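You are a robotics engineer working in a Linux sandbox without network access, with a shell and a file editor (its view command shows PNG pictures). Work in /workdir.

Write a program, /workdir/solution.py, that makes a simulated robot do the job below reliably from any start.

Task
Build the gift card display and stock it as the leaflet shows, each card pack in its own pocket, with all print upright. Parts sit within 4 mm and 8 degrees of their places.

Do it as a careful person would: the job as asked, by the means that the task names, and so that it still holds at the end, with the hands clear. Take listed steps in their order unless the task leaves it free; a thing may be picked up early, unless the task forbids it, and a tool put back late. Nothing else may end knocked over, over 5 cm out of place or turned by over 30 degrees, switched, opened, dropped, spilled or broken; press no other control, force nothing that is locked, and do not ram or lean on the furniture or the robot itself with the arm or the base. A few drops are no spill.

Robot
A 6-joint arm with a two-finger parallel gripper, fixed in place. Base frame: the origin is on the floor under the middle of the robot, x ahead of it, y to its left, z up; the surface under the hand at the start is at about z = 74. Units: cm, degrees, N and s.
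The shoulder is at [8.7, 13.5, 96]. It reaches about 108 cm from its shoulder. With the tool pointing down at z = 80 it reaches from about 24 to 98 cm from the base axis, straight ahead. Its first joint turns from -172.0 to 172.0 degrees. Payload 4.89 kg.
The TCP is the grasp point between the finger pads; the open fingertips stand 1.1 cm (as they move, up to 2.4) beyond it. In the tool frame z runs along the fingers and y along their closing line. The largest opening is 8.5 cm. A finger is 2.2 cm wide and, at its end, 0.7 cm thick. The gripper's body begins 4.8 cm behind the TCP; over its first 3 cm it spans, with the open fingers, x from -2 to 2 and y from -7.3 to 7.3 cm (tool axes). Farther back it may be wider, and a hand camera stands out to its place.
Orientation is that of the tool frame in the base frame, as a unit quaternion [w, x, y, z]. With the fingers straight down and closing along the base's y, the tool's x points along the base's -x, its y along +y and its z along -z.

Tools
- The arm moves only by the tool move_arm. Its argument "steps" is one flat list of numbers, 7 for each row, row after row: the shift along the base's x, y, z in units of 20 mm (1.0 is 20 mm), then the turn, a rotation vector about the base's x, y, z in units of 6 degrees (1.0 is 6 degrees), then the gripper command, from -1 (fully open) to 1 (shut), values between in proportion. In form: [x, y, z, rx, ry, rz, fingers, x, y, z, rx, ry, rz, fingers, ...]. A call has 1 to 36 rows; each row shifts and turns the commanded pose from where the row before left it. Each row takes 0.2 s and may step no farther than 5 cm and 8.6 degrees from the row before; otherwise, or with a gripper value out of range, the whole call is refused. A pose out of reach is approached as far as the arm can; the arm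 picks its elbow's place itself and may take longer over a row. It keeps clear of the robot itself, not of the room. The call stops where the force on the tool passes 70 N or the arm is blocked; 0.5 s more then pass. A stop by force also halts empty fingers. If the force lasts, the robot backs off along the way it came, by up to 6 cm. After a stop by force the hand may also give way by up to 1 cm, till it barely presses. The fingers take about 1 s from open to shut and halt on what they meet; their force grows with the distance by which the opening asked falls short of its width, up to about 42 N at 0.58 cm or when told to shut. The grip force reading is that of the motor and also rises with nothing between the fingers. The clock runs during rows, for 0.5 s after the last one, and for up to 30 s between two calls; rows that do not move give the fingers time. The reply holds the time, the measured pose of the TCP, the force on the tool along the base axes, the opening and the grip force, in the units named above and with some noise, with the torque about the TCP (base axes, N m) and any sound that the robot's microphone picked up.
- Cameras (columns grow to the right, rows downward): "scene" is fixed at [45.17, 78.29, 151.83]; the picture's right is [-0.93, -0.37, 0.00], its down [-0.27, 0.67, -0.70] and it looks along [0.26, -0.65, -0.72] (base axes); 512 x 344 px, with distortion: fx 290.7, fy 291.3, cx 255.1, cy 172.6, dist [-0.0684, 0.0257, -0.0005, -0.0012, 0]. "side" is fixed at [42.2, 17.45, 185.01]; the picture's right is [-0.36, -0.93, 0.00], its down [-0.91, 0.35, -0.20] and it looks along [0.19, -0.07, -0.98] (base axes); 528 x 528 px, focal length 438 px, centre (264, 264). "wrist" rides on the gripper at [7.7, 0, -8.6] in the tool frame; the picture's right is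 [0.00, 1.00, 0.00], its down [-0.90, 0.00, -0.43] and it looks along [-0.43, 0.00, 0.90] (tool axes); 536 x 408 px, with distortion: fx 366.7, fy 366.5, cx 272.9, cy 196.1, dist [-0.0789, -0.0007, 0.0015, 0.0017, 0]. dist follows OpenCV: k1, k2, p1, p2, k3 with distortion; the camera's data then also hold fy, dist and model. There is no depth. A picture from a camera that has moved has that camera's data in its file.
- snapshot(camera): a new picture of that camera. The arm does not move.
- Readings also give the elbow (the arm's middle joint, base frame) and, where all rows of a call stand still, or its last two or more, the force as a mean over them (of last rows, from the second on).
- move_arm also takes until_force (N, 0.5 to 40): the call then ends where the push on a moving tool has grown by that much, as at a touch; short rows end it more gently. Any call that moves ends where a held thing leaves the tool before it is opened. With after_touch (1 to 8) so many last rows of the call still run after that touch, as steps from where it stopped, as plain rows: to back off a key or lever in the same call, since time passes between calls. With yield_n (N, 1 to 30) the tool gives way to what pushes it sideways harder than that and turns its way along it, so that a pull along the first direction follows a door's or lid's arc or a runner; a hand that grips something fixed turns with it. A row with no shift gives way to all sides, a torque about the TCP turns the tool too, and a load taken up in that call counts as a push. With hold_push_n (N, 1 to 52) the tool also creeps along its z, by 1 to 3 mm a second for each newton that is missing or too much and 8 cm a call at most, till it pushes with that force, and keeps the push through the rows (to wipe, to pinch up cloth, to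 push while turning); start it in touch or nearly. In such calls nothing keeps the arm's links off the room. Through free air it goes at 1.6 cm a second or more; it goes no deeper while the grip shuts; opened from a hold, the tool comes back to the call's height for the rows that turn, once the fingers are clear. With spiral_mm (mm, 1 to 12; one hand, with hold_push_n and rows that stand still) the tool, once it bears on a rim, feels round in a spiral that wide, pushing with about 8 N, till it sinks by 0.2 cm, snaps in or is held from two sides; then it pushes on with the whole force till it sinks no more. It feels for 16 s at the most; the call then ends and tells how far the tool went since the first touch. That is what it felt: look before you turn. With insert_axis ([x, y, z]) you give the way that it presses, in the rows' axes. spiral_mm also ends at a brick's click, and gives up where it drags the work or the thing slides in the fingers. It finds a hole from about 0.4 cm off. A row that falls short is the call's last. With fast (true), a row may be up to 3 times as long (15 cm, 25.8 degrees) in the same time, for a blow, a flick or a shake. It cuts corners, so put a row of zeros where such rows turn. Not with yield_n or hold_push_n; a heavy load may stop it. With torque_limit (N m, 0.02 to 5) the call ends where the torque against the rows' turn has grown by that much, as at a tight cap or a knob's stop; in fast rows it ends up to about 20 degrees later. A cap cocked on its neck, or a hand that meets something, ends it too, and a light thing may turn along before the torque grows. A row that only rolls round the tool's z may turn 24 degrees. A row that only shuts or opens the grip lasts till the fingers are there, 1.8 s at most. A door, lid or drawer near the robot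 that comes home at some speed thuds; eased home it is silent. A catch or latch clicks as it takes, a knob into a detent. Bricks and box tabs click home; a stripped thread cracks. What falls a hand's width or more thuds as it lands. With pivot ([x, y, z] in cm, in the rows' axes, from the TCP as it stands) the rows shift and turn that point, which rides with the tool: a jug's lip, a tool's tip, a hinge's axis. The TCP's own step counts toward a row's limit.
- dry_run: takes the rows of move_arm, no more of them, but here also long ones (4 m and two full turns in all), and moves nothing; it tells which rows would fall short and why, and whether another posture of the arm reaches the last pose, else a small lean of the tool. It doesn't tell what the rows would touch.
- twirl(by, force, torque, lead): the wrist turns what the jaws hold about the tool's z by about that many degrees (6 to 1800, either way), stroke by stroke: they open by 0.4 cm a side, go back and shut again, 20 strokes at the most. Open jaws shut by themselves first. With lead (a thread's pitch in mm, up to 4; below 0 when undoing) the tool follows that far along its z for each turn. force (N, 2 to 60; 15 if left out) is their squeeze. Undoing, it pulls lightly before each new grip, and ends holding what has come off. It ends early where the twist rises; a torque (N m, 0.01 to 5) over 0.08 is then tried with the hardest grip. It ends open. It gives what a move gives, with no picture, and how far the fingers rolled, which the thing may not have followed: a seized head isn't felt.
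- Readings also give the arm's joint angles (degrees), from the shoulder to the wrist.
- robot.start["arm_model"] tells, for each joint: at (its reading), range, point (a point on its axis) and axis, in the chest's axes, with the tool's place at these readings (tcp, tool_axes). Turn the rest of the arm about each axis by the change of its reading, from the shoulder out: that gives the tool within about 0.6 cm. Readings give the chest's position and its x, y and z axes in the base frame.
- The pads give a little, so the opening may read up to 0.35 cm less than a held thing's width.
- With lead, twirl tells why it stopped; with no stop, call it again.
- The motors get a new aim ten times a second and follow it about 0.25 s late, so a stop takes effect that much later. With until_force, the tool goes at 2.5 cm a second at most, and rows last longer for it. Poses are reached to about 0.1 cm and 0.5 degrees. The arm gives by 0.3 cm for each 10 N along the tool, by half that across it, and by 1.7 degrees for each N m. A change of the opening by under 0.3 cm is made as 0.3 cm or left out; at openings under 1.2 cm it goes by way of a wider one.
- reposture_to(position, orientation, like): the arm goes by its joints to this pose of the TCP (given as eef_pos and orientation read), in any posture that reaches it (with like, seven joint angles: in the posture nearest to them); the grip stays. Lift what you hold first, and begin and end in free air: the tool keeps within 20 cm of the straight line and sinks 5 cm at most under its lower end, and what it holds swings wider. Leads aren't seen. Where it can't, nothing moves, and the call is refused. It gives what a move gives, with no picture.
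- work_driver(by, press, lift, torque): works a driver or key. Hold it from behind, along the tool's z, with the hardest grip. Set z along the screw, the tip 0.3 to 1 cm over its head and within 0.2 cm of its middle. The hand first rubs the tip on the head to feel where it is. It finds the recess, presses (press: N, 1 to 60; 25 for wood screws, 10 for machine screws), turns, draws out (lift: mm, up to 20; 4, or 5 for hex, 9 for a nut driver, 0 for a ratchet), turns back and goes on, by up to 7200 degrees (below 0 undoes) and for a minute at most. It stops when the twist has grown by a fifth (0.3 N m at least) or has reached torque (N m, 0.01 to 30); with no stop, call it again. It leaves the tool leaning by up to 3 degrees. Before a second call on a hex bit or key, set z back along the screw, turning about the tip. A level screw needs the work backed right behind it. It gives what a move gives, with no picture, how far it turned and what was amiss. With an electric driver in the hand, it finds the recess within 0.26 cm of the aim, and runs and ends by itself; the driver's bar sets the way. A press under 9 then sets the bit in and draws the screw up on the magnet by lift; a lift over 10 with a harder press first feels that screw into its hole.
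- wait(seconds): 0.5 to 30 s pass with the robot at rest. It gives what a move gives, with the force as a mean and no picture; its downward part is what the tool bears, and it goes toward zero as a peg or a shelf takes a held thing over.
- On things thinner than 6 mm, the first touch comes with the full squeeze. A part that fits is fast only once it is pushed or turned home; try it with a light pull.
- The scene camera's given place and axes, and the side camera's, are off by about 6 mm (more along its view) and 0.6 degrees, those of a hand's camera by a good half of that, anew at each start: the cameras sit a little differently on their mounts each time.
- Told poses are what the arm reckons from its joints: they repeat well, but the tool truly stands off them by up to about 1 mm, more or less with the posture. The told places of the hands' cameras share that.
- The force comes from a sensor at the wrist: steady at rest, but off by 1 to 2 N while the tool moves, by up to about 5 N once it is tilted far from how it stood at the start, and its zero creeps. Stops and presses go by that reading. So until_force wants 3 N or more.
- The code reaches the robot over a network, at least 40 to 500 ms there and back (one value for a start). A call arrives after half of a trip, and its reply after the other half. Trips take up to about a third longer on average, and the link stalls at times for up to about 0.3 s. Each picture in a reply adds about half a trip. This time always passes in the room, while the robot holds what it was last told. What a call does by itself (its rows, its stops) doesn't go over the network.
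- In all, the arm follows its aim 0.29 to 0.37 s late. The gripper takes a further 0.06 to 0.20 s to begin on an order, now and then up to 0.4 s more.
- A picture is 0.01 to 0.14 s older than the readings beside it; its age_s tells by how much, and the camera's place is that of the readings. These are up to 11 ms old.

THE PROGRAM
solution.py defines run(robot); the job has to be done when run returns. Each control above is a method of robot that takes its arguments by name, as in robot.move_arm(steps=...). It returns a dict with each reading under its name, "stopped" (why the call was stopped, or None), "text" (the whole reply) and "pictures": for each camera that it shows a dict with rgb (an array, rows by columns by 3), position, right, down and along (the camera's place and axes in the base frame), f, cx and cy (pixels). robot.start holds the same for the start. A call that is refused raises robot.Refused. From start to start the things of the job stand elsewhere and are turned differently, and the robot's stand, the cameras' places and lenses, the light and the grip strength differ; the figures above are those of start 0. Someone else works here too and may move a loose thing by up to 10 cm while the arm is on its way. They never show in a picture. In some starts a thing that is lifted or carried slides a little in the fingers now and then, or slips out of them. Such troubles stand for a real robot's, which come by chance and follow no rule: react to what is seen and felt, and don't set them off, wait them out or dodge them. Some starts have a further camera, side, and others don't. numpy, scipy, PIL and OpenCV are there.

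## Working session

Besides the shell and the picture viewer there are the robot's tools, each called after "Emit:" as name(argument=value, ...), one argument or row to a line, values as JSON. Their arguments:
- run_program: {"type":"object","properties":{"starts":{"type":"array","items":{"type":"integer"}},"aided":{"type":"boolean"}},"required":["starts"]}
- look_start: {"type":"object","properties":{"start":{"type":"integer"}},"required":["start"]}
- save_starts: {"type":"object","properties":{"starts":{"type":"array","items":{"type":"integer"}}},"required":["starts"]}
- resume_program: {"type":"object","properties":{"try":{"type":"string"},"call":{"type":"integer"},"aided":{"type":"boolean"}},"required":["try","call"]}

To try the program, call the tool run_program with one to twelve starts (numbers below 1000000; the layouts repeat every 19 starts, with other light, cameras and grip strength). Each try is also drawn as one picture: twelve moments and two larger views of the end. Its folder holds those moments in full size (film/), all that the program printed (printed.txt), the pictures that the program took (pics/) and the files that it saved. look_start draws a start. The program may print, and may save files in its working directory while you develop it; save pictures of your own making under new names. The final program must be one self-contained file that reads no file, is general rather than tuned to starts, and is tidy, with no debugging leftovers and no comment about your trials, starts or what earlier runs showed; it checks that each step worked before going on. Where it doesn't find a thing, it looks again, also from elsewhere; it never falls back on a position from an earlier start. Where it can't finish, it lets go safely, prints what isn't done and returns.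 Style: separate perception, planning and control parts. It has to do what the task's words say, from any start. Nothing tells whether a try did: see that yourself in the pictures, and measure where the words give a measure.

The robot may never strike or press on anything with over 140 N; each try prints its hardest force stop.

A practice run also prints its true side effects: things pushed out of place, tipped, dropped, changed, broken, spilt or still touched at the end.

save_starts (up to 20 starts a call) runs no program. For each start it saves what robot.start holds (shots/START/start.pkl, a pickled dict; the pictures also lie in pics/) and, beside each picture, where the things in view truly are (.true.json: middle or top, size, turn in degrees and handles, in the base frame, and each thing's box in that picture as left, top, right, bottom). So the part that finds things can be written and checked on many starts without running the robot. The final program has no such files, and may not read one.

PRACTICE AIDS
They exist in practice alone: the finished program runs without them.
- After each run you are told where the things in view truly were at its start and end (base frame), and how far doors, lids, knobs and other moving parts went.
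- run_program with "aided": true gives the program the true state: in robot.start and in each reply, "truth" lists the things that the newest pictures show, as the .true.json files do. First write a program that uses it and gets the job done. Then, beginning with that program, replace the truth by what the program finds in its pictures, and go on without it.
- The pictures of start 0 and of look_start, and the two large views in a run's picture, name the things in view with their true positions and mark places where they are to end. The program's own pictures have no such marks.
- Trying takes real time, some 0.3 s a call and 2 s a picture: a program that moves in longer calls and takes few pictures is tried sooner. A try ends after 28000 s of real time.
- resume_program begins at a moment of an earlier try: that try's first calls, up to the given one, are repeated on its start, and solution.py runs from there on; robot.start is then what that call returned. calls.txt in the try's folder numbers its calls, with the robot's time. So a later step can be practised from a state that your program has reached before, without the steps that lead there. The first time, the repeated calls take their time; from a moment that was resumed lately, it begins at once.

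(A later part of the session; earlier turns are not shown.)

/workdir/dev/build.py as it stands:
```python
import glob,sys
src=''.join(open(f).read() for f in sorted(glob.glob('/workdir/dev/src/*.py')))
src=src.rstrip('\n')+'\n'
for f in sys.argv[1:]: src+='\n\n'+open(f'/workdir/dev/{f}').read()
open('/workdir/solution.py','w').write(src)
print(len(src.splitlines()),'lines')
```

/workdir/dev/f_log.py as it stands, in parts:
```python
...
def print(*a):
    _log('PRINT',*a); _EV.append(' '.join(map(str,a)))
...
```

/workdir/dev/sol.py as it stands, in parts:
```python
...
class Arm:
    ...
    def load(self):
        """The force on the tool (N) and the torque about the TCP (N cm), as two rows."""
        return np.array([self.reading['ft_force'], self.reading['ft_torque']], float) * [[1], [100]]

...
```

Emit:
resume_program(
  try="032_start173",
  call=255,
)

```text
start 173: the program ran to its end; ended at 804 s after 96 calls; force stops 0; side effects: none; picture: runs/034_start173/film.png
truly, at the start (base frame, cm): stepped side middle [91.0, -24.0, 81.9], turned -105.0 degrees; stepped side middle [95.8, -25.3, 81.9], turned -105.0 degrees; card shelf middle [55.1, 30.8, 75.6], turned -150.0 degrees; card shelf middle [60.1, 8.1, 75.6], turned -103.0 degrees; card shelf middle [73.1, 33.5, 75.6], turned -73.0 degrees; green card pack middle [78.0, -11.5, 76.7], turned -151.0 degrees; red card pack middle [93.4, 16.3, 76.7], turned -113.0 degrees; purple card pack middle [59.0, -8.8, 76.7], turned 122.0 degrees; pink card pack middle [77.3, -20.3, 76.7], turned 105.0 degrees; orange card pack middle [90.2, -9.3, 76.7], turned -98.0 degrees; blue card pack middle [49.2, -27.4, 76.7], turned 98.0 degrees; orange strip middle [90.4, 39.7, 76.8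], turned -86.0 degrees; header sign middle [94.7, 40.0, 79.8], turned -86.0 degrees
truly, at the end (base frame, cm): stepped side middle [78.3, 17.1, 82.1], turned 0.0 degrees; stepped side middle [78.3, -3.1, 82.1], turned 0.0 degrees; card shelf middle [72.8, 7.1, 78.8], turned -90.0 degrees; card shelf middle [82.3, 7.0, 85.2], turned 90.0 degrees; card shelf middle [77.6, 7.0, 82.0], turned -90.0 degrees; green card pack middle [78.0, -11.5, 76.7], turned -151.0 degrees; red card pack middle [93.4, 16.3, 76.7], turned -113.0 degrees; purple card pack middle [59.0, -8.8, 76.7], turned 122.0 degrees; pink card pack middle [77.3, -20.3, 76.7], turned 105.0 degrees; orange card pack middle [82.3, 11.8, 87.5], turned 90.0 degrees; blue card pack middle [82.3, 2.3, 87.5], turned 90.0 degrees; orange strip middle [90.4, 39.7, 76.8], turned -86.0 degrees; header sign middle [94.7, 40.0, 79.8], turned -86.0 degrees; display base middle [77.5, 7.0, 75.3], turned -90.0 degrees
1 troubles; The display is built and stocked.
```

```bash
cd /workdir/runs && grep -v '^find\|snap' 033_start173/log.txt | sed -n 1,34p | cut -c1-190; echo ....; grep -v 'snap' 034_start173/log.txt | sed -n 15,90p | cut -c1-190
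```

```text
  #1 move_arm 1r  t=564.0 p=[65.66, -8.6, 115.72] F=[0.2, 0.1, 0.0] T=[0.0, 0.05, 0.0] w=8.51 g=0.0 
  #2 move_arm 2r  t=565.1 p=[65.66, -8.6, 115.72] F=[0.4, 0.0, -0.1] T=[0.02, 0.09, -0.01] w=8.51 g=0.0 
  #3 move_arm 9r  t=567.7 p=[63.62, 7.03, 97.82] F=[1.4, -0.7, -0.2] T=[0.11, 0.2, 0.05] w=8.51 g=0.1 
register: True [-0.04 -0.03  0.04  0.02  0.01  0.01] sup 0.72 weak 0.71 of 543 n1 (0.2s)
  #5 move_arm 16r  t=572.0 p=[80.36, -4.4, 104.7] F=[-0.2, 0.3, 0.4] T=[-0.06, 0.01, -0.01] w=8.51 g=0.1 
  #7 move_arm 13r  t=575.5 p=[70.79, 5.95, 104.84] F=[0.5, -0.5, -0.2] T=[0.07, 0.1, 0.0] w=8.51 g=0.1 
  #9 move_arm 13r  t=579.1 p=[78.26, 18.03, 104.74] F=[0.4, 0.1, 0.0] T=[-0.02, 0.06, -0.01] w=8.51 g=0.0 
  #11 move_arm 20r  t=595.2 p=[69.31, -1.96, 102.31] F=[1.6, -0.2, 1.7] T=[-0.01, 0.33, 0.06] w=8.51 g=0.2 
  #13 move_arm 17r  t=599.5 p=[69.17, 16.0, 102.32] F=[0.2, -0.8, -1.5] T=[0.07, -0.05, 0.02] w=8.51 g=0.0 
refit: rack True [-0.01  0.18 -0.05  0.01  0.   -0.24] sup 0.75 weak 0.67 of 94 n1 (0.0s)
plan: shelf -> shelf 3 tilt 9 tips [-0.   0.  -1.2  0.  15.   0. ] roll 0 open 3.5 back 3.0 lift 5.9 (0.3s)
  #15 move_arm 12r  t=610.8 p=[82.24, 4.38, 91.72] F=[-0.2, 0.3, -0.9] T=[-0.07, -0.02, 0.02] w=8.51 g=0.0 
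refit: shelf True [-0.04 -0.01  0.03 -0.49  0.11 -0.11] sup 0.73 weak 0.70 of 155 n1 (0.1s)
  #17 move_arm 2r  t=613.1 p=[82.23, 4.4, 91.73] F=[-0.1, 0.4, -0.5] T=[-0.08, -0.01, 0.02] w=3.56 g=0.0 
  #18 move_arm 12r 8 t=616.2 p=[82.41, 3.82, 87.8] F=[0.1, -0.2, -0.6] T=[0.01, 0.01, 0.01] w=3.56 g=0.1 
refit: shelf True [ 0.01  0.05  0.04  0.71 -0.01  0.01] sup 0.82 weak 0.84 of 134 n1 (0.0s)
  #20 move_arm 6r 8 t=618.4 p=[82.23, 3.33, 84.82] F=[0.0, -0.1, -0.7] T=[-0.01, -0.01, 0.01] w=3.56 g=0.0 
  #21 move_arm 2r  t=620.0 p=[82.23, 3.33, 84.83] F=[-0.1, 0.2, -0.4] T=[-0.03, -0.03, 0.02] w=2.6 g=30.4 
  #22 move_arm 13r  t=623.3 p=[82.25, 3.32, 90.7] F=[0.0, 0.5, -1.9] T=[-0.11, 0.0, -0.01] w=2.6 g=29.7 
hold_in: shelf True [ 0.    0.04 -0.01  0.58 -0.02  0.08] sup 0.71 weak 0.57 of 110 n18 (0.6s)
take: hold [  0.31   0.04  -3.55   0.57 -15.16   0.16] (0.8s)
plan_drop: hover 6.3 rel 0.0 open 3.3 back 3.0 (0.0s)
  #24 move_arm 35r  t=631.9 p=[82.29, 7.66, 96.48] F=[0.1, -0.4, -2.5] T=[-0.01, -0.02, 0.01] w=2.6 g=29.7 
  #25 move_arm 3r  t=633.3 p=[82.29, 7.64, 95.74] F=[-0.4, -0.3, -2.4] T=[-0.01, -0.08, 0.03] w=2.6 g=29.8 
hold_in: shelf True [-0.    0.    0.01  0.01 -0.02 -0.  ] sup 0.88 weak 0.82 of 110 n5 (0.2s)
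register: True [ 0.02  0.01 -0.07  0.09 -0.01 -0.11] sup 0.78 weak 0.69 of 403 n1 (0.1s)
measure: part-seat [ 0.04  0.03  8.58  0.01 -0.07  0.09] (0.3s)
plan_drop: hover 6.3 rel 0.0 open 3.3 back 3.0 (0.0s)
  #27 move_arm 5r 8 t=635.5 p=[82.31, 7.64, 93.73] F=[0.4, -0.4, -2.2] T=[0.0, 0.04, 0.01] w=2.6 g=30.1 
hold_in: shelf True [-0.    0.    0.    0.01 -0.02 -0.  ] sup 0.87 weak 0.84 of 110 n5 (0.2s)
register: True [-0.01 -0.02 -0.    0.04 -0.   -0.03] sup 0.80 weak 0.65 of 379 n1 (0.1s)
measure: part-seat [ 0.04  0.04  6.59 -0.04 -0.03  0.12] (0.3s)
  #29 move_arm 1r 8 t=637.0 p=[82.29, 7.73, 93.51] F=[-0.2, -0.2, -1.7] T=[0.01, -0.05, 0.02] w=2.6 g=29.9 
  #30 move_arm 1r 8 t=637.9 p=[82.25, 7.69, 93.44] F=[-0.3, 0.0, -2.2] T=[-0.05, -0.06, 0.02] w=2.6 g=29.9 
....
  #1 move_arm 1r  t=608.6 p=[63.71, -0.02, 114.99] F=[0.6, -0.4, -0.5] T=[0.07, 0.07, 0.01] w=8.51 g=0.0 
  #2 move_arm 2r  t=609.8 p=[63.71, -0.02, 114.99] F=[1.0, -0.4, -0.2] T=[0.08, 0.15, 0.0] w=8.51 g=0.1 
  #3 move_arm 8r  t=612.1 p=[63.56, 7.1, 97.82] F=[1.3, -0.7, 0.2] T=[0.13, 0.19, 0.06] w=8.51 g=0.0 
register: True [-0.03 -0.    0.02  0.02  0.01  0.06] sup 0.71 weak 0.71 of 548 n1 (0.2s)
  #5 move_arm 16r  t=616.4 p=[80.37, -4.51, 104.7] F=[0.3, 0.4, 0.5] T=[-0.07, 0.08, 0.0] w=8.51 g=0.0 
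  #7 move_arm 13r  t=620.0 p=[70.82, 6.0, 104.79] F=[0.4, -0.5, 0.3] T=[0.06, 0.07, 0.0] w=8.51 g=0.1 
  #9 move_arm 13r  t=623.5 p=[78.3, 18.0, 104.8] F=[0.1, -0.2, -0.3] T=[0.01, 0.03, 0.0] w=8.51 g=0.1 
find_at: == shelf  [  4.65  -0.05  -2.38   0.1  -24.36   0.06] sup 0.73 weak 0.74 of 369 n52 (11.1s)
  #11 move_arm 20r  t=639.9 p=[69.29, -1.94, 102.27] F=[1.7, 0.0, 1.8] T=[-0.04, 0.34, 0.07] w=8.51 g=0.0 
  #13 move_arm 17r  t=644.3 p=[69.3, 16.03, 102.23] F=[0.4, -0.9, -2.1] T=[0.07, -0.05, 0.03] w=8.51 g=0.2 
find_at: == shelf  [  4.66  -0.08  -2.35  -0.3  -24.41   0.  ] sup 0.69 weak 0.71 of 223 n52 (8.2s)
refit: rack True [ 0.03  0.13  0.01  0.01  0.   -0.32] sup 0.75 weak 0.62 of 100 n1 (0.0s)
plan: shelf -> shelf 3 tilt 9 tips [  -0.      0.     -1.2   -23.49    0.   -178.46] roll 0 open 3.5 back 3.0 lift 5.9 (0.3s)
  #15 move_arm 22r  t=658.2 p=[82.22, 4.4, 91.81] F=[-0.5, 0.0, -1.1] T=[-0.05, -0.05, 0.02] w=8.51 g=0.1 
refit: shelf True [-0.03 -0.02  0.01 -0.1   0.03 -0.02] sup 0.74 weak 0.74 of 158 n1 (0.1s)
  #17 move_arm 2r  t=660.3 p=[82.22, 4.41, 91.81] F=[-0.6, 0.0, -1.2] T=[-0.05, -0.07, 0.03] w=3.56 g=0.1 
  #18 move_arm 12r 8 t=663.5 p=[82.32, 3.81, 87.73] F=[-0.2, 0.1, -0.6] T=[-0.04, -0.01, 0.03] w=3.56 g=0.1 
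refit: shelf True [ 0.05  0.04  0.02  0.48 -0.06 -0.01] sup 0.78 weak 0.59 of 151 n1 (0.1s)
  #20 move_arm 6r 8 t=665.6 p=[82.17, 3.29, 84.8] F=[0.0, -0.1, -0.5] T=[0.01, 0.01, 0.02] w=3.56 g=0.2 
  #21 move_arm 2r  t=667.2 p=[82.17, 3.29, 84.81] F=[0.1, 0.2, -0.3] T=[-0.03, 0.03, 0.01] w=2.6 g=29.6 
  #22 move_arm 13r  t=670.6 p=[82.22, 3.26, 90.74] F=[0.0, -0.5, -2.4] T=[0.03, 0.0, -0.01] w=2.6 g=29.9 
hold_in: shelf True [ 0.   -0.02  0.    0.27  0.    0.14] sup 0.77 weak 0.57 of 133 n18 (0.8s)
take: hold [  -0.32    0.02   -3.52  -23.89   -0.4  -178.23] (1.0s)
plan_drop: hover 6.3 rel 0.0 open 3.3 back 3.0 (0.0s)
  #24 move_arm 35r  t=679.4 p=[82.21, 7.57, 96.46] F=[-0.1, -0.6, -2.4] T=[0.03, -0.04, 0.02] w=2.6 g=29.5 
  #25 move_arm 3r  t=680.7 p=[82.3, 7.71, 95.67] F=[-0.4, -0.5, -2.3] T=[0.01, -0.05, 0.03] w=2.6 g=29.8 
hold_in: shelf True [ 0.    0.01  0.01 -0.01 -0.05  0.  ] sup 0.86 weak 0.72 of 133 n9 (0.4s)
register: True [-0.02 -0.03 -0.    0.03 -0.01 -0.14] sup 0.79 weak 0.68 of 295 n1 (0.1s)
measure: part-seat [-0.04  0.03  8.5   0.2   0.23  0.12] (0.5s)
plan_drop: hover 6.3 rel 0.0 open 3.3 back 3.0 (0.0s)
  #27 move_arm 4r 8 t=683.0 p=[82.28, 7.71, 93.75] F=[-0.2, -0.1, -2.4] T=[-0.05, -0.03, 0.03] w=2.6 g=29.7 
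hold_in: shelf True [ 0.    0.   -0.   -0.01 -0.01  0.  ] sup 0.85 weak 0.72 of 133 n11 (0.5s)
register: True [ 0.    0.02  0.01 -0.    0.01 -0.02] sup 0.84 weak 0.70 of 306 n1 (0.1s)
measure: part-seat [-0.03  0.02  6.57  0.21  0.24  0.16] (0.7s)
  #29 move_arm 1r 8 t=684.8 p=[82.29, 7.71, 93.49] F=[-0.3, -0.4, -2.2] T=[0.0, -0.05, 0.03] w=2.6 g=30.4 
  #30 move_arm 22r 15 t=690.0 p=[82.25, 7.73, 87.24] F=[-0.5, -0.3, 1.4] T=[-0.09, -0.01, 0.11] w=2.6 g=29.3 
hold_in: shelf True [ 0.   -0.    0.   -0.01  0.01 -0.02] sup 0.84 weak 0.72 of 133 n13 (0.5s)
register: True [-0.02  0.03  0.03  0.02  0.01  0.15] sup 0.84 weak 0.79 of 230 n1 (0.1s)
measure: part-seat [-0.02 -0.05  0.08  0.12  0.21  0.  ] (0.7s)
  #32 move_arm 2r  t=692.1 p=[82.27, 7.71, 87.1] F=[-0.4, -0.3, -1.6] T=[-0.03, -0.06, 0.04] w=3.36 g=0.0 
  #33 move_arm 7r 12 t=694.3 p=[82.23, 8.48, 89.98] F=[0.3, -0.2, -1.7] T=[-0.04, 0.03, -0.02] w=3.36 g=0.1 
put: ok (2.0s)
  #34 move_arm 4r  t=695.9 p=[82.21, 8.48, 92.01] F=[-0.3, 0.1, -1.9] T=[-0.1, -0.06, 0.0] w=3.36 g=0.0 
  #35 move_arm 2r  t=697.8 p=[82.21, 8.48, 92.01] F=[-0.1, 0.0, -2.3] T=[-0.1, -0.03, 0.0] w=8.51 g=0.2 
  #36 move_arm 18r  t=702.2 p=[66.08, 7.06, 102.38] F=[1.3, -0.5, -0.3] T=[0.08, 0.17, 0.04] w=8.51 g=0.1 
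register: True [ 0.06 -0.03 -0.04 -0.02  0.01  0.06] sup 0.82 weak 0.79 of 529 n1 (0.2s)
find_at: == shelf  [ 0.03 -0.08  0.01 -0.47  0.04  0.04] sup 0.72 weak 0.70 of 84 n1 (0.1s)
plan: orange pack -> orange pack tilt 0 tips [  -0.     0.    -3.8   -0.    -0.  -180. ] roll 0 open 3.6 back 2.5 lift 1.3 (0.1s)
  #38 move_arm 20r  t=707.5 p=[90.1, -9.28, 86.73] F=[0.6, -0.3, 0.6] T=[0.02, 0.1, 0.03] w=8.51 g=0.1 
refit: orange pack True [-0.1  -0.04  0.01 -0.    0.   -0.12] sup 0.93 weak 0.91 of 49 n1 (0.0s)
  #40 move_arm 2r  t=709.6 p=[90.1, -9.28, 86.74] F=[0.5, -0.4, 0.2] T=[0.04, 0.08, 0.02] w=3.61 g=0.1 
  #41 move_arm 11r 8 t=712.6 p=[90.2, -9.18, 82.78] F=[0.3, -0.1, 0.6] T=[0.0, 0.06, 0.04] w=3.61 g=0.2 
refit: orange pack True [-0.   -0.01  0.01 -0.   -0.01  0.01] sup 0.94 weak 0.95 of 48 n1 (0.0s)
  #43 move_arm 5r 8 t=714.5 p=[90.12, -9.28, 80.24] F=[0.4, 0.1, 0.3] T=[-0.03, 0.08, 0.03] w=3.61 g=0.1 
  #44 move_arm 2r  t=716.3 p=[90.14, -9.28, 80.24] F=[0.1, 0.3, 0.1] T=[-0.09, 0.07, 0.01] w=1.61 g=29.6 
  #45 move_arm 6r  t=718.4 p=[90.11, -9.26, 81.52] F=[0.5, 0.4, -1.3] T=[-0.08, 0.1, 0.0] w=1.61 g=29.7 
hold_in: orange pack True [ 0.01 -0.05 -0.   -0.12 -0.01  0.07] sup 0.88 weak 0.80 of 41 n7 (0.1s)
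take: hold [   0.04    0.05   -6.2    -0.1     0.19 -179.93] (0.2s)
plan_drop: hover 2.4 rel 0.0 open 2.3 back 2.5 (0.0s)
  #47 move_arm 35r  t=726.5 p=[82.16, 11.91, 99.2] F=[0.8, -0.6, -0.9] T=[0.07, 0.12, 0.01] w=1.61 g=29.8 
  #48 move_arm 5r  t=728.2 p=[82.2, 11.94, 95.76] F=[0.5, 0.0, -0.2] T=[-0.03, 0.1, 0.03] w=1.61 g=30.2 
hold_in: orange pack True [ 0.    0.01 -0.55 -0.01  0.01  0.  ] sup 0.85 weak 0.82 of 40 n17 (0.2s)
register: True [ 0.01  0.04 -0.04  0.08  0.02 -0.09] sup 0.82 weak 0.79 of 541 n1 (0.2s)
refit: shelf True [-0.    0.    0.02 -0.   -0.01  0.01] sup 0.83 weak 0.80 of 66 n1 (0.0s)
measure: part-seat [-0.12 -0.04  4.1  -0.1  -0.02  0.02] (0.5s)
plan_drop: hover 2.5 rel 0.0 open 2.3 back 2.0 (0.0s)
  #50 move_arm 3r 8 t=730.2 p=[82.18, 11.94, 94.33] F=[0.4, -0.2, -0.1] T=[0.02, 0.08, 0.02] w=1.61 g=29.7 
  #51 move_arm 1r 8 t=731.2 p=[82.24, 11.82, 94.3] F=[0.1, 0.3, -0.5] T=[-0.07, 0.05, 0.03] w=1.61 g=30.1 
hold_in: orange pack True [ 0.    0.    0.01 -0.01  0.   -0.  ] sup 0.86 weak 0.82 of 40 n8 (0.1s)
register: True [-0.02  0.    0.03 -0.   -0.   -0.01] sup 0.80 weak 0.79 of 543 n1 (0.2s)
refit: shelf True [-0.    0.01  0.01  0.    0.   -0.  ] sup 0.76 weak 0.77 of 79 n1 (0.0s)
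measure: part-seat [ 0.02 -0.01  2.66 -0.11 -0.02  0.02] (0.4s)
  #53 move_arm 1r 8 t=732.7 p=[82.24, 11.8, 94.14] F=[0.6, 0.7, -0.5] T=[-0.12, 0.11, 0.02] w=1.61 g=30.0 
  #54 move_arm 1r 8 t=733.6 p=[82.3, 11.93, 94.1] F=[0.1, 0.2, -0.9] T=[-0.04, 0.04, 0.02] w=1.61 g=30.0 
  #55 move_arm 1r 8 t=734.6 p=[82.3, 11.93, 94.11] F=[0.2, 0.2, -0.8] T=[-0.05, 0.06, 0.03] w=1.61 g=29.6 
  #56 move_arm 1r 8 t=735.6 p=[82.23, 11.81, 94.2] F=[0.8, 0.6, -0.7] T=[-0.1, 0.14, 0.01] w=1.61 g=30.0 
```

```bash
cd /workdir/runs/032_start173 && sed -n 150,224p calls.txt | tr '\n' ';'; echo; ls pics | grep png | sort -n | cut -d_ -f1 | tr '\n' ' '; cat pics/239_wrist.json | head -c 900
```

```text
150 338.7 s move_arm;151 340.7 s move_arm;152 340.8 s snapshot;153 346.8 s move_arm;154 346.9 s snapshot;155 349.5 s move_arm;156 349.6 s snapshot;157 351.4 s move_arm;158 352.4 s move_arm;159 357.2 s move_arm;160 357.3 s snapshot;161 360.0 s move_arm;162 362.1 s move_arm;163 363.9 s move_arm;164 365.9 s move_arm;165 370.1 s move_arm;166 370.1 s snapshot;167 389.4 s move_arm;168 389.5 s snapshot;169 391.6 s move_arm;170 394.6 s move_arm;171 394.7 s snapshot;172 397.3 s move_arm;173 399.1 s move_arm;174 401.1 s move_arm;175 401.1 s snapshot;176 408.9 s move_arm;177 409.0 s snapshot;178 411.0 s move_arm;179 411.1 s snapshot;180 412.5 s move_arm;181 414.1 s move_arm;182 414.1 s snapshot;183 416.6 s move_arm;184 419.3 s move_arm;185 422.1 s move_arm;186 424.2 s move_arm;187 429.6 s move_arm;188 429.6 s snapshot;189 433.1 s move_arm;190 433.2 s snapshot;191 436.6 s move_arm;192 436.7 s snapshot;193 444.6 s move_arm;194 444.7 s snapshot;195 446.6 s move_arm;196 449.6 s move_arm;197 449.6 s snapshot;198 451.9 s move_arm;199 453.7 s move_arm;200 455.7 s move_arm;201 455.8 s snapshot;202 459.1 s move_arm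;203 467.1 s move_arm;204 467.2 s snapshot;205 469.9 s move_arm;206 470.0 s snapshot;207 472.5 s move_arm;208 477.6 s move_arm;209 477.8 s snapshot;210 480.4 s move_arm;211 483.0 s move_arm;212 484.4 s move_arm;213 486.3 s move_arm;214 490.9 s move_arm;215 491.0 s snapshot;216 495.5 s move_arm;217 495.6 s snapshot;218 499.9 s move_arm;219 499.9 s snapshot;220 504.8 s move_arm;221 505.9 s move_arm;222 508.7 s move_arm;223 508.8 s snapshot;224 513.1 s move_arm;
000 000 000 002 005 007 010 012 015 017 020 023 026 028 031 033 036 040 045 048 050 054 058 066 069 072 077 080 084 089 096 098 102 106 113 116 118 120 123 126 130 133 135 140 147 150 153 157 164 166 169 171 174 177 181 184 186 190 197 200 203 207 209 212 215 221 224 226 228 231 235 239 241 244 251 253 255 259 262 264 266 268 270 272 275 277 279 281 283 285 288 290 292 294 296 298 300 302 305 307 309 311 313 315 317 319 322 324 326 328 330 332 334 336 339 341 343 345 347 349 351 353 356 359 363 365 367 371 377 380 383 387 390 396 403 410 412 415 419 421 427 433 440 442 445 449 452 454 457 464 466 469 473 475 479 486 493 495 498 502 504 508 511 518 520 522 524 {"position": [82.41, 19.21, 99.22], "right": [1.0, -0.0014, -0.0004], "down": [-0.0005, -0.5694, 0.822], "along": [-0.0014, -0.822, -0.5694], "f": 366.7, "cx": 272.9, "cy": 196.1, "fy": 366.5, "dist": [-0.0789, -0.0007, 0.0015, 0.0017, 0], "model": "radial", "age_s": 0.09}
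```

Emit:
resume_program(
  try="032_start173",
  call=203,
)

```text
start 173: the program ran to its end; ended at 620 s after 72 calls; force stops 0; side effects: none; picture: runs/035_start173/film.png
truly, at the start (base frame, cm): stepped side middle [91.0, -24.0, 81.9], turned -105.0 degrees; stepped side middle [95.8, -25.3, 81.9], turned -105.0 degrees; card shelf middle [55.1, 30.8, 75.6], turned -150.0 degrees; card shelf middle [60.1, 8.1, 75.6], turned -103.0 degrees; card shelf middle [73.1, 33.5, 75.6], turned -73.0 degrees; green card pack middle [78.0, -11.5, 76.7], turned -151.0 degrees; red card pack middle [93.4, 16.3, 76.7], turned -113.0 degrees; purple card pack middle [59.0, -8.8, 76.7], turned 122.0 degrees; pink card pack middle [77.3, -20.3, 76.7], turned 105.0 degrees; orange card pack middle [90.2, -9.3, 76.7], turned -98.0 degrees; blue card pack middle [49.2, -27.4, 76.7], turned 98.0 degrees; orange strip middle [90.4, 39.7, 76.8], turned -86.0 degrees; header sign middle [94.7, 40.0, 79.8], turned -86.0 degrees
truly, at the end (base frame, cm): stepped side middle [78.3, 17.1, 82.1], turned 0.0 degrees; stepped side middle [78.3, -3.1, 82.1], turned 0.0 degrees; card shelf middle [72.8, 7.1, 78.8], turned -90.0 degrees; card shelf middle [82.4, 7.0, 85.2], turned -90.0 degrees; card shelf middle [77.6, 7.1, 82.0], turned -90.0 degrees; green card pack middle [78.0, -11.5, 76.7], turned -151.0 degrees; red card pack middle [93.4, 16.3, 76.7], turned -113.0 degrees; purple card pack middle [59.0, -8.8, 76.7], turned 122.0 degrees; pink card pack middle [77.3, -20.3, 76.7], turned 105.0 degrees; orange card pack middle [82.3, 11.8, 87.5], turned 90.0 degrees; blue card pack middle [82.4, 2.2, 87.5], turned 90.0 degrees; orange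 strip middle [90.4, 39.7, 76.8], turned -86.0 degrees; header sign middle [94.7, 40.0, 79.8], turned -86.0 degrees; display base middle [77.5, 7.0, 75.3], turned -90.0 degrees
1 troubles; The display is built and stocked.
```

```bash
cd /workdir/runs && grep -v 'snap' 035_start173/log.txt | sed -n 15,52p | cut -c1-190
```

```text
plan_drop: hover 6.3 rel 0.0 open 3.3 back 4.0 (0.0s)
  #1 move_arm 3r  t=488.1 p=[82.25, 8.24, 95.42] F=[-0.7, 0.3, -4.6] T=[-0.27, -0.12, 0.05] w=2.6 g=29.3 
hold_in: shelf True [ 4.1  -0.   -0.32  0.01  2.98 -0.06] sup 0.83 weak 0.83 of 118 n121 (6.2s)
register: True [-0.08  0.02 -0.01 -0.    0.01  0.11] sup 0.83 weak 0.71 of 255 n1 (0.1s)
measure: part-seat [ 4.19 -0.07  8.18  0.07  2.69 -0.18] (6.3s)
plan_drop: hover 6.3 rel 0.2 open 3.3 back 4.0 (0.0s)
  #3 move_arm 13r 8 t=498.1 p=[82.27, 12.66, 93.52] F=[-0.5, -0.6, -4.4] T=[-0.16, -0.14, 0.03] w=2.6 g=29.8 
  #4 move_arm 1r 8 t=499.1 p=[82.27, 12.65, 93.53] F=[-0.4, -0.7, -4.6] T=[-0.17, -0.12, 0.02] w=2.6 g=29.2 
  #5 move_arm 1r 8 t=500.0 p=[82.36, 12.6, 93.49] F=[-0.5, -0.6, -5.1] T=[-0.22, -0.12, 0.03] w=2.6 g=29.9 
  #6 move_arm 1r 8 t=501.0 p=[82.34, 12.5, 93.48] F=[0.2, -0.4, -4.7] T=[-0.2, -0.03, -0.02] w=2.6 g=29.7 
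  #7 move_arm 1r 8 t=501.9 p=[82.27, 12.65, 93.57] F=[0.1, -0.3, -5.4] T=[-0.28, -0.05, -0.01] w=2.6 g=29.8 
hold_in: shelf True [ 0.    0.    0.01  0.01  0.01 -0.03] sup 0.81 weak 0.80 of 117 n7 (0.3s)
register: True [ 0.07 -0.01 -0.03 -0.02  0.06 -0.02] sup 0.86 weak 0.82 of 332 n1 (0.2s)
measure: part-seat [-0.14 -0.03  6.61  0.03  0.16 -0.14] (0.4s)
  #9 move_arm 1r 8 t=503.5 p=[82.34, 12.52, 93.3] F=[-0.2, -0.8, -4.3] T=[-0.13, -0.07, 0.01] w=2.6 g=29.7 
  #10 move_arm 21r 15 t=508.5 p=[82.37, 12.5, 87.16] F=[-0.5, -0.1, -4.6] T=[-0.23, -0.12, 0.04] w=2.6 g=29.3 
hold_in: shelf True [ 0.01 -0.01  0.01  0.01 -0.01 -0.02] sup 0.83 weak 0.83 of 118 n4 (0.2s)
register: True [ 0.02  0.01  0.04  0.04 -0.   -0.1 ] sup 0.83 weak 0.82 of 233 n1 (0.2s)
measure: part-seat [-0.01  0.03  0.18 -0.    0.16 -0.06] (0.4s)
  #12 move_arm 2r  t=510.5 p=[82.36, 12.51, 87.16] F=[-0.5, -0.6, -3.9] T=[-0.23, -0.1, 0.03] w=3.36 g=0.0 
  #13 move_arm 9r 12 t=513.1 p=[82.31, 14.67, 90.46] F=[-0.4, -0.8, -4.4] T=[-0.24, -0.1, 0.0] w=3.36 g=0.0 
put: ok (7.2s)
  #14 move_arm 3r  t=514.5 p=[82.34, 14.63, 92.13] F=[-0.6, -0.2, -4.4] T=[-0.32, -0.11, 0.01] w=3.36 g=0.1 
  #15 move_arm 2r  t=516.4 p=[82.33, 14.65, 92.11] F=[-0.5, -0.3, -4.4] T=[-0.29, -0.1, 0.01] w=8.51 g=0.0 
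  #16 move_arm 23r  t=521.8 p=[66.05, 7.02, 102.29] F=[1.7, 0.2, -0.6] T=[-0.01, 0.23, -0.01] w=8.51 g=0.1 
register: True [-0.02  0.01  0.06 -0.03 -0.01  0.11] sup 0.82 weak 0.80 of 528 n1 (0.2s)
find_at: == shelf  [ 0.05 -0.01  0.04 -0.59  0.03 -0.02] sup 0.74 weak 0.71 of 84 n1 (0.1s)
plan: orange pack -> orange pack tilt 0 tips [  -0.     0.    -3.8   -0.    -0.  -180. ] roll 0 open 3.6 back 2.5 lift 1.3 (0.1s)
  #18 move_arm 20r  t=527.1 p=[90.16, -9.37, 86.78] F=[0.5, -0.1, 0.8] T=[0.0, 0.11, 0.0] w=8.51 g=0.0 
refit: orange pack True [-0.1  -0.05  0.01 -0.01  0.   -0.11] sup 0.92 weak 0.88 of 48 n1 (0.0s)
  #20 move_arm 2r  t=529.3 p=[90.17, -9.37, 86.8] F=[0.5, -0.1, 0.7] T=[0.01, 0.1, 0.01] w=3.63 g=0.0 
  #21 move_arm 12r 8 t=532.4 p=[90.19, -9.19, 82.7] F=[0.6, 0.2, 0.2] T=[-0.04, 0.11, 0.01] w=3.63 g=0.0 
refit: orange pack True [-0.02 -0.   -0.01 -0.   -0.01  0.01] sup 0.94 weak 0.96 of 48 n1 (0.0s)
  #23 move_arm 5r 8 t=534.4 p=[90.13, -9.17, 80.3] F=[0.1, 0.0, 1.0] T=[-0.01, 0.04, 0.0] w=3.63 g=0.1 
  #24 move_arm 2r  t=536.1 p=[90.13, -9.16, 80.32] F=[0.5, -0.1, 0.5] T=[0.02, 0.11, 0.0] w=1.61 g=29.6 
  #25 move_arm 6r  t=538.1 p=[90.11, -9.15, 81.55] F=[0.6, -0.6, -1.1] T=[0.07, 0.13, -0.02] w=1.61 g=29.6 
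hold_in: orange pack True [-0.01  0.01  0.02  0.43 -0.05  0.09] sup 0.91 weak 0.94 of 41 n1 (0.0s)
take: hold [  -0.02   -0.01   -6.28    0.16   -0.68 -179.91] (0.2s)
```

```bash
cd /workdir/dev && cp evh_src.pkl evh_prev.pkl && cat rl.py | head -20 && (time OMP_NUM_THREADS=1 python evhold.py src) 2>&1 | tail -40 | cut -c1-220
```

```text
from lib import *
import json,os
from PIL import Image
NM={'side':'stepped side','shelf':'card shelf','strip':'orange strip','header':'header sign','base':'display base','leaflet':'leaflet'}
def shape_of(n,pose=None): return {'side':SIDE,'shelf':SHELF,'strip':STRIP,'header':HEADER,'base':BASE,'leaflet':LEAFLET,'rack':SIDE_RACK}.get(n,PACK)
def colour_of(n): return {'side':'yellow','shelf':'white','strip':'coral','header':'blue','base':'blue','leaflet':'white','rack':'white'}.get(n,n.split()[0])
def thing(n,p): return Thing(n,shape_of(n),colour_of(n),p)
def things(L):
    out=[thing(n,p) for n,p in L]
    for t in out:
        if t.name=='rack' and t.pose[1,3]>0: t.shape=SIGN_RACK
    return out
def tool(r):
    w,x,y,z=r['orientation']; return frame(r['eef_pos'],Rotation.from_quat([x,y,z,w]).as_rotvec(degrees=True))
class Run:
    def __init__(s,name):
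        s.dir=f'/workdir/runs/{name}'; s.calls=[None]; s.fits=[]
        with open(s.dir+'/rec.pkl','rb') as f:
            while True:
                try: x=pickle.load(f)
012_start40 d pack 1436P(0.0,-0.8,1) 1
012_start52 k pack 514-(0.0,-0.0,-2) 1
016_start63 n pack 246-(-0.2,0.2,3) 249-(-0.2,0.2,3) 252P(-0.2,0.2,3) 3
016_start65 header 342-(-0.1,0.4,-2) 1
016_start73 d pack 376-(0.1,-0.3,-3) 378-(0.2,-0.3,-3) 2
019_start109 ['357F 0.1', '359- 3.5', '365- 3.5', '369P 4.2', '373P 6.0', '377P 5.9', '381P 5.9', '383A 5.7', '387- 14.0', '390- 3.5', '395P 3.3']
019_start109 ['416F 0.0', '418- -0.0', '422- -0.1', '425- -0.1']
020_start112 e pack 278-(-0.2,0.0,2) 1
020_start112 k pack 477-(0.2,-0.1,2) 480-(0.1,-0.1,-2) 483-(0.2,-0.2,-2) 3
020_start112 n pack 505-(0.1,-0.0,2) 1
020_start116 header 368F(1.1,0.2,-2) 370-(0.7,-0.5,-4) 376-(1.1,0.2,1) 379-(0.8,-0.0,-1) 4
020_start116 strip 402-(-0.2,0.1,3) 1
side 174 rms [0.055 0.123 0.315]
shelf 76 rms [0.077 0.182 0.156]
pack 206 rms [0.09  0.123 0.724]
header 134 rms [0.179 0.094 0.524]
strip 142 rms [0.054 0.118 0.395]
time 0.20280410390788015 unseen 0

real	1m33.962s
user	3m2.925s
sys	0m2.343s
```

```bash
cd /workdir/dev && cp evh_src.pkl evh_new.pkl && mv src src_new && cp -r src_v10 src && (OMP_NUM_THREADS=1 python evhold.py src 2>&1 | tail -8 | cut -c1-200); cp evh_src.pkl evh_v10.pkl; rm -r src && mv src_new src && python - <<'E'
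import pickle,numpy as np
A,B=(pickle.load(open(f'/workdir/dev/evh_{v}.pkl','rb')) for v in('v10','new'))
for a,b in zip(A,B):
    for r,s in zip(a,b):
        if r[4]!=s[4] or abs(r[6]-s[6])>0.3 or (r[5] and np.abs(np.subtract(r[5],s[5]))[:2].max()>0.05): print(r[:5],s[4],np.round(r[5],2) if r[5] else None,np.round(s[5],2) if s[5] else None,round(r[6],1),round(s[6],1))
print('slow',sum(s[7]>1.5 for b in B for s in b),'of',sum(map(len,B)))
E
```

```text
020_start116 header 368F(1.1,0.2,-2) 370-(0.7,-0.5,-4) 376-(1.1,0.2,1) 379-(0.8,-0.0,-1) 4
020_start116 strip 402-(-0.2,0.1,3) 1
side 174 rms [0.055 0.123 0.315]
shelf 76 rms [0.077 0.182 0.156]
pack 206 rms [0.09  0.123 0.724]
header 134 rms [0.179 0.094 0.524]
strip 142 rms [0.054 0.118 0.395]
time 0.15483522272475017 unseen 0
slow 13 of 901
```

```bash
cd /workdir/dev && diff -r src src_v10 | head -90; python build.py && python unused.py; awk 'length>120{print FNR}' ../solution.py; grep -n "open(\|print(" ../solution.py; rm -rf src_v11; cp -r src src_v11; cp ../solution.py final_v11.py; md5sum ../solution.py
```

```text
diff -r src/55_scene.py src_v10/55_scene.py
28,39c28,29
< def mishaps(shape, place):
<     """The poses of a part that has missed its place: caught higher up or, for a shelf, off to one end and tipped."""
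<     for rise in np.arange(0.5, 2.6, 0.5):
<         for pitch in np.degrees(np.arange(-2, 3) * min(rise, 1.0) / shape.size[0]):
<             yield shifted(place, rise * UP) @ frame(turn=(0, pitch, 0))
<     depth = place[2, 3] - TABLE_HEIGHT - BASE_TOP
<     for way, shift in itertools.product((-1, 1), np.arange(0.6, 7, 0.5)) if shape is SHELF else ():
<         overhang = shape.size[0] / 2 - shift
<         tipped = overhang < SIDE_X - 0.4
<         notch = frame((way * (SIDE_X - 0.4 * tipped), 0, SHELF_LIP))
<         pitch = np.degrees(np.arcsin((depth if tipped else -SHELF_LIP) / (SIDE_X - 0.4 + overhang)))
<         yield place @ notch @ frame(turn=(0, -way * pitch, 0)) @ inverse(notch) @ frame((way * shift, 0, 0))
---
> def slips(lever, fresh, pressed):
>     """How a part may have moved between the pads: a slide, a pivot, the spread round them, and how unlikely that is.
41,46c31,32
< 
< def slips(shape, hold, fresh, pressed):
<     """How a part may have moved between the pads: a shift, a pivot, the spread round them, and how unlikely that is.
< 
<     It may slide down or, if it is held off its balance, pivot with the heavy end down. Pressed against something,
<     it may pivot either way. Least likely is a long slide in any way that leaves it between the pads.
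---
>     It may slide down or, if it is held off its balance, pivot with the heavy end down.
>     Pressed against something, it may pivot either way.
48,51c34
<     lever, still = carried(hold, shape.balance)[0], np.zeros(3)
<     yield still, 0, (0.08 if fresh else 0.02, 0.06, 0.2), 0
<     if fresh:
<         yield still, 0, (0.25, 0.25, 0.2), 0.07
---
>     cases = [(0, 0, (0.08, 0.06, 0.2), 0), (0, 0, (0.25, 0.25, 0.2), 0.07)] if fresh else [(0, 0, (0.02, 0.06, 0.2), 0)]
53c36
<         yield from ((-slide * UP, 0, (0.08, 0.3, 0.2), 0.07 + 0.06 * slide) for slide in np.arange(0.3, 2.2, 0.3))
---
>         cases += [(slide, 0, (0.08, 0.3, 0.2), 0.07 + 0.06 * slide) for slide in np.arange(0.3, 2.2, 0.3)]
55,60c38,40
<         yield from ((-0.1 * UP, np.sign(lever) * pivot, (0.05, 0.15, 2), 0.12 + 0.003 * pivot) for pivot in (1.5, 4, 7))
<     for pivot in range(-16, 17, 4):
<         yield still, pivot, (0.1, 0.2, 2), (0.12 if pressed else 0.22) + 0.003 * abs(pivot)
<     shifts = grid(np.arange(-7.2, 7.3, 0.6), [0], np.arange(-4.2, 0.7, 0.6))
<     for shift in () if fresh else shifts[shape.gaps(carried(inverse(hold), -shifts)) < 1.0]:
<         yield shift, 0, (0.35, 0.35, 3), 0.5
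---
>         cases += [(0.1, np.sign(lever) * pivot, (0.05, 0.15, 2.0), 0.12 + 0.003 * pivot) for pivot in (1.5, 4, 7)]
>     doubt = 0.12 if pressed else 0.22
>     return cases + [(0, pivot, (0.1, 0.2, 2.0), doubt + 0.003 * abs(pivot)) for pivot in range(-16, 17, 4)]
181c161
<         """Looks for a part in its place, or caught near it; its pose is None if it isn't there."""
---
>         """Looks for a part in its place, or caught higher up and aslant; its pose is None if it isn't there."""
187c167,169
<             best = self.best_fit(part, pictures, mishaps(part.shape, place), spread, (best[0] + 0.05, best[1]))
---
>             caught = [shifted(place, rise * UP) @ frame(turn=(0, pitch, 0)) for rise in np.arange(0.5, 2.6, 0.5)
>                       for pitch in np.degrees(np.arange(-2, 3) * min(rise, 1.0) / part.shape.size[0])]
>             best = self.best_fit(part, pictures, caught, spread, (best[0] + 0.05, best[1]))
243,244c225,226
<         hold, best = inverse(pads) @ part.pose, (0.0, None)
<         for shift, pivot, (along, down, turn), doubt in slips(part.shape, hold, fresh, pressed):
---
>         lever, best = carried(inverse(pads) @ part.pose, part.shape.balance)[0], (0.0, None)
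>         for slide, pivot, (along, down, turn), doubt in slips(lever, fresh, pressed):
246c228
<                 trial = replace(part, pose=pads @ frame(shift, (0, pivot, 0)) @ hold)
---
>                 trial = replace(part, pose=pads @ frame((0, 0, -slide), (0, pivot, 0)) @ inverse(pads) @ part.pose)
249c231
<                 if fit.support > max(0.5, 1.4 * doubt) and merit > best[0]:
---
>                 if fit.support > 0.5 and merit > best[0]:
diff -r src/90_job.py src_v10/90_job.py
175c175
<                 scene.find_at(part, front + pictures, seat.pose)
---
>                 scene.find_at(part, front, seat.pose)
2124 lines
120
534     trials = random.uniform(-1, 1, (3000, 6)) * random.uniform(0.3, 1, (3000, 1)) * spread
535     trials[0] = 0
538         columns = np.clip(np.rint(trials.astype(np.float32) @ moves.T).astype(int) + width // 2, 0, width - 1)
539         scores = soft[np.arange(len(used)), columns] @ weights - 0.015 * ((trials / spread) ** 2).sum(1)
540         best = trials[np.argsort(-scores)[:kept]]
542         trials = np.vstack([best, around + scatter * spread * random.normal(size=around.shape)])
561         trials = [replace(thing, pose=moved @ inverse(anchor) @ thing.pose) for thing in things]
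562         return [EdgeSight(picture, trial, [*others, *(other for other in trials if other is not trial)], reach, moved)
563                 for picture in pictures for trial in trials]
884             trial = replace(thing, pose=pose)
885             fit = fit_edges(pictures, [trial], trial.level, spread(trial), others)
886             trial.pose = fit.motion @ pose
887             if fit.merit > best[0] and fit.expected > 11 and self.plausible(trial, pictures, others):
888                 best = fit.merit, trial.pose
894         best = self.best_fit(thing, pictures, poses, lambda trial: freedom(trial, 1.4))
909             self.face_print(part, pictures, either_way_up=abs(part.pose[2, 2]) < 0.7)
923             rack.pose = self.best_fit(rack, pictures, poses, lambda trial: freedom(trial, 0.4))[1]
965     def face_print(self, part, pictures, either_way_up, enough=1.0):
1006                 trial = replace(part, pose=pads @ frame(shift, (0, pivot, 0)) @ hold)
1007                 fit = fit_edges([picture], [trial], pads, (along, across, down, lean, turn, lean), self.known(part))
1010                     best = merit, fit.motion @ trial.pose
1018         trials = [replace(thing, pose=motion @ thing.pose) for thing in display]
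1020         fit = fit_edges(pictures, trials, trials[0].level, spread, self.known(*display))
1023             for thing, trial in zip(display, trials):
1024                 thing.pose = fit.motion @ trial.pose
1835         self.scene.face_print(part, pictures, either_way_up=True, enough=0.16)
2088             print(f'Looking again, as {trouble}.')
2118         print('The display is built and stocked.')
2124         print(f'Stopped, as {trouble}. Not done: {undone}.')
909:            self.face_print(part, pictures, either_way_up=abs(part.pose[2, 2]) < 0.7)
965:    def face_print(self, part, pictures, either_way_up, enough=1.0):
1835:        self.scene.face_print(part, pictures, either_way_up=True, enough=0.16)
2088:            print(f'Looking again, as {trouble}.')
2118:        print('The display is built and stocked.')
2124:        print(f'Stopped, as {trouble}. Not done: {undone}.')
b8bbfb7fce95fd436e1ee6b497fd2fe9  ../solution.py
```

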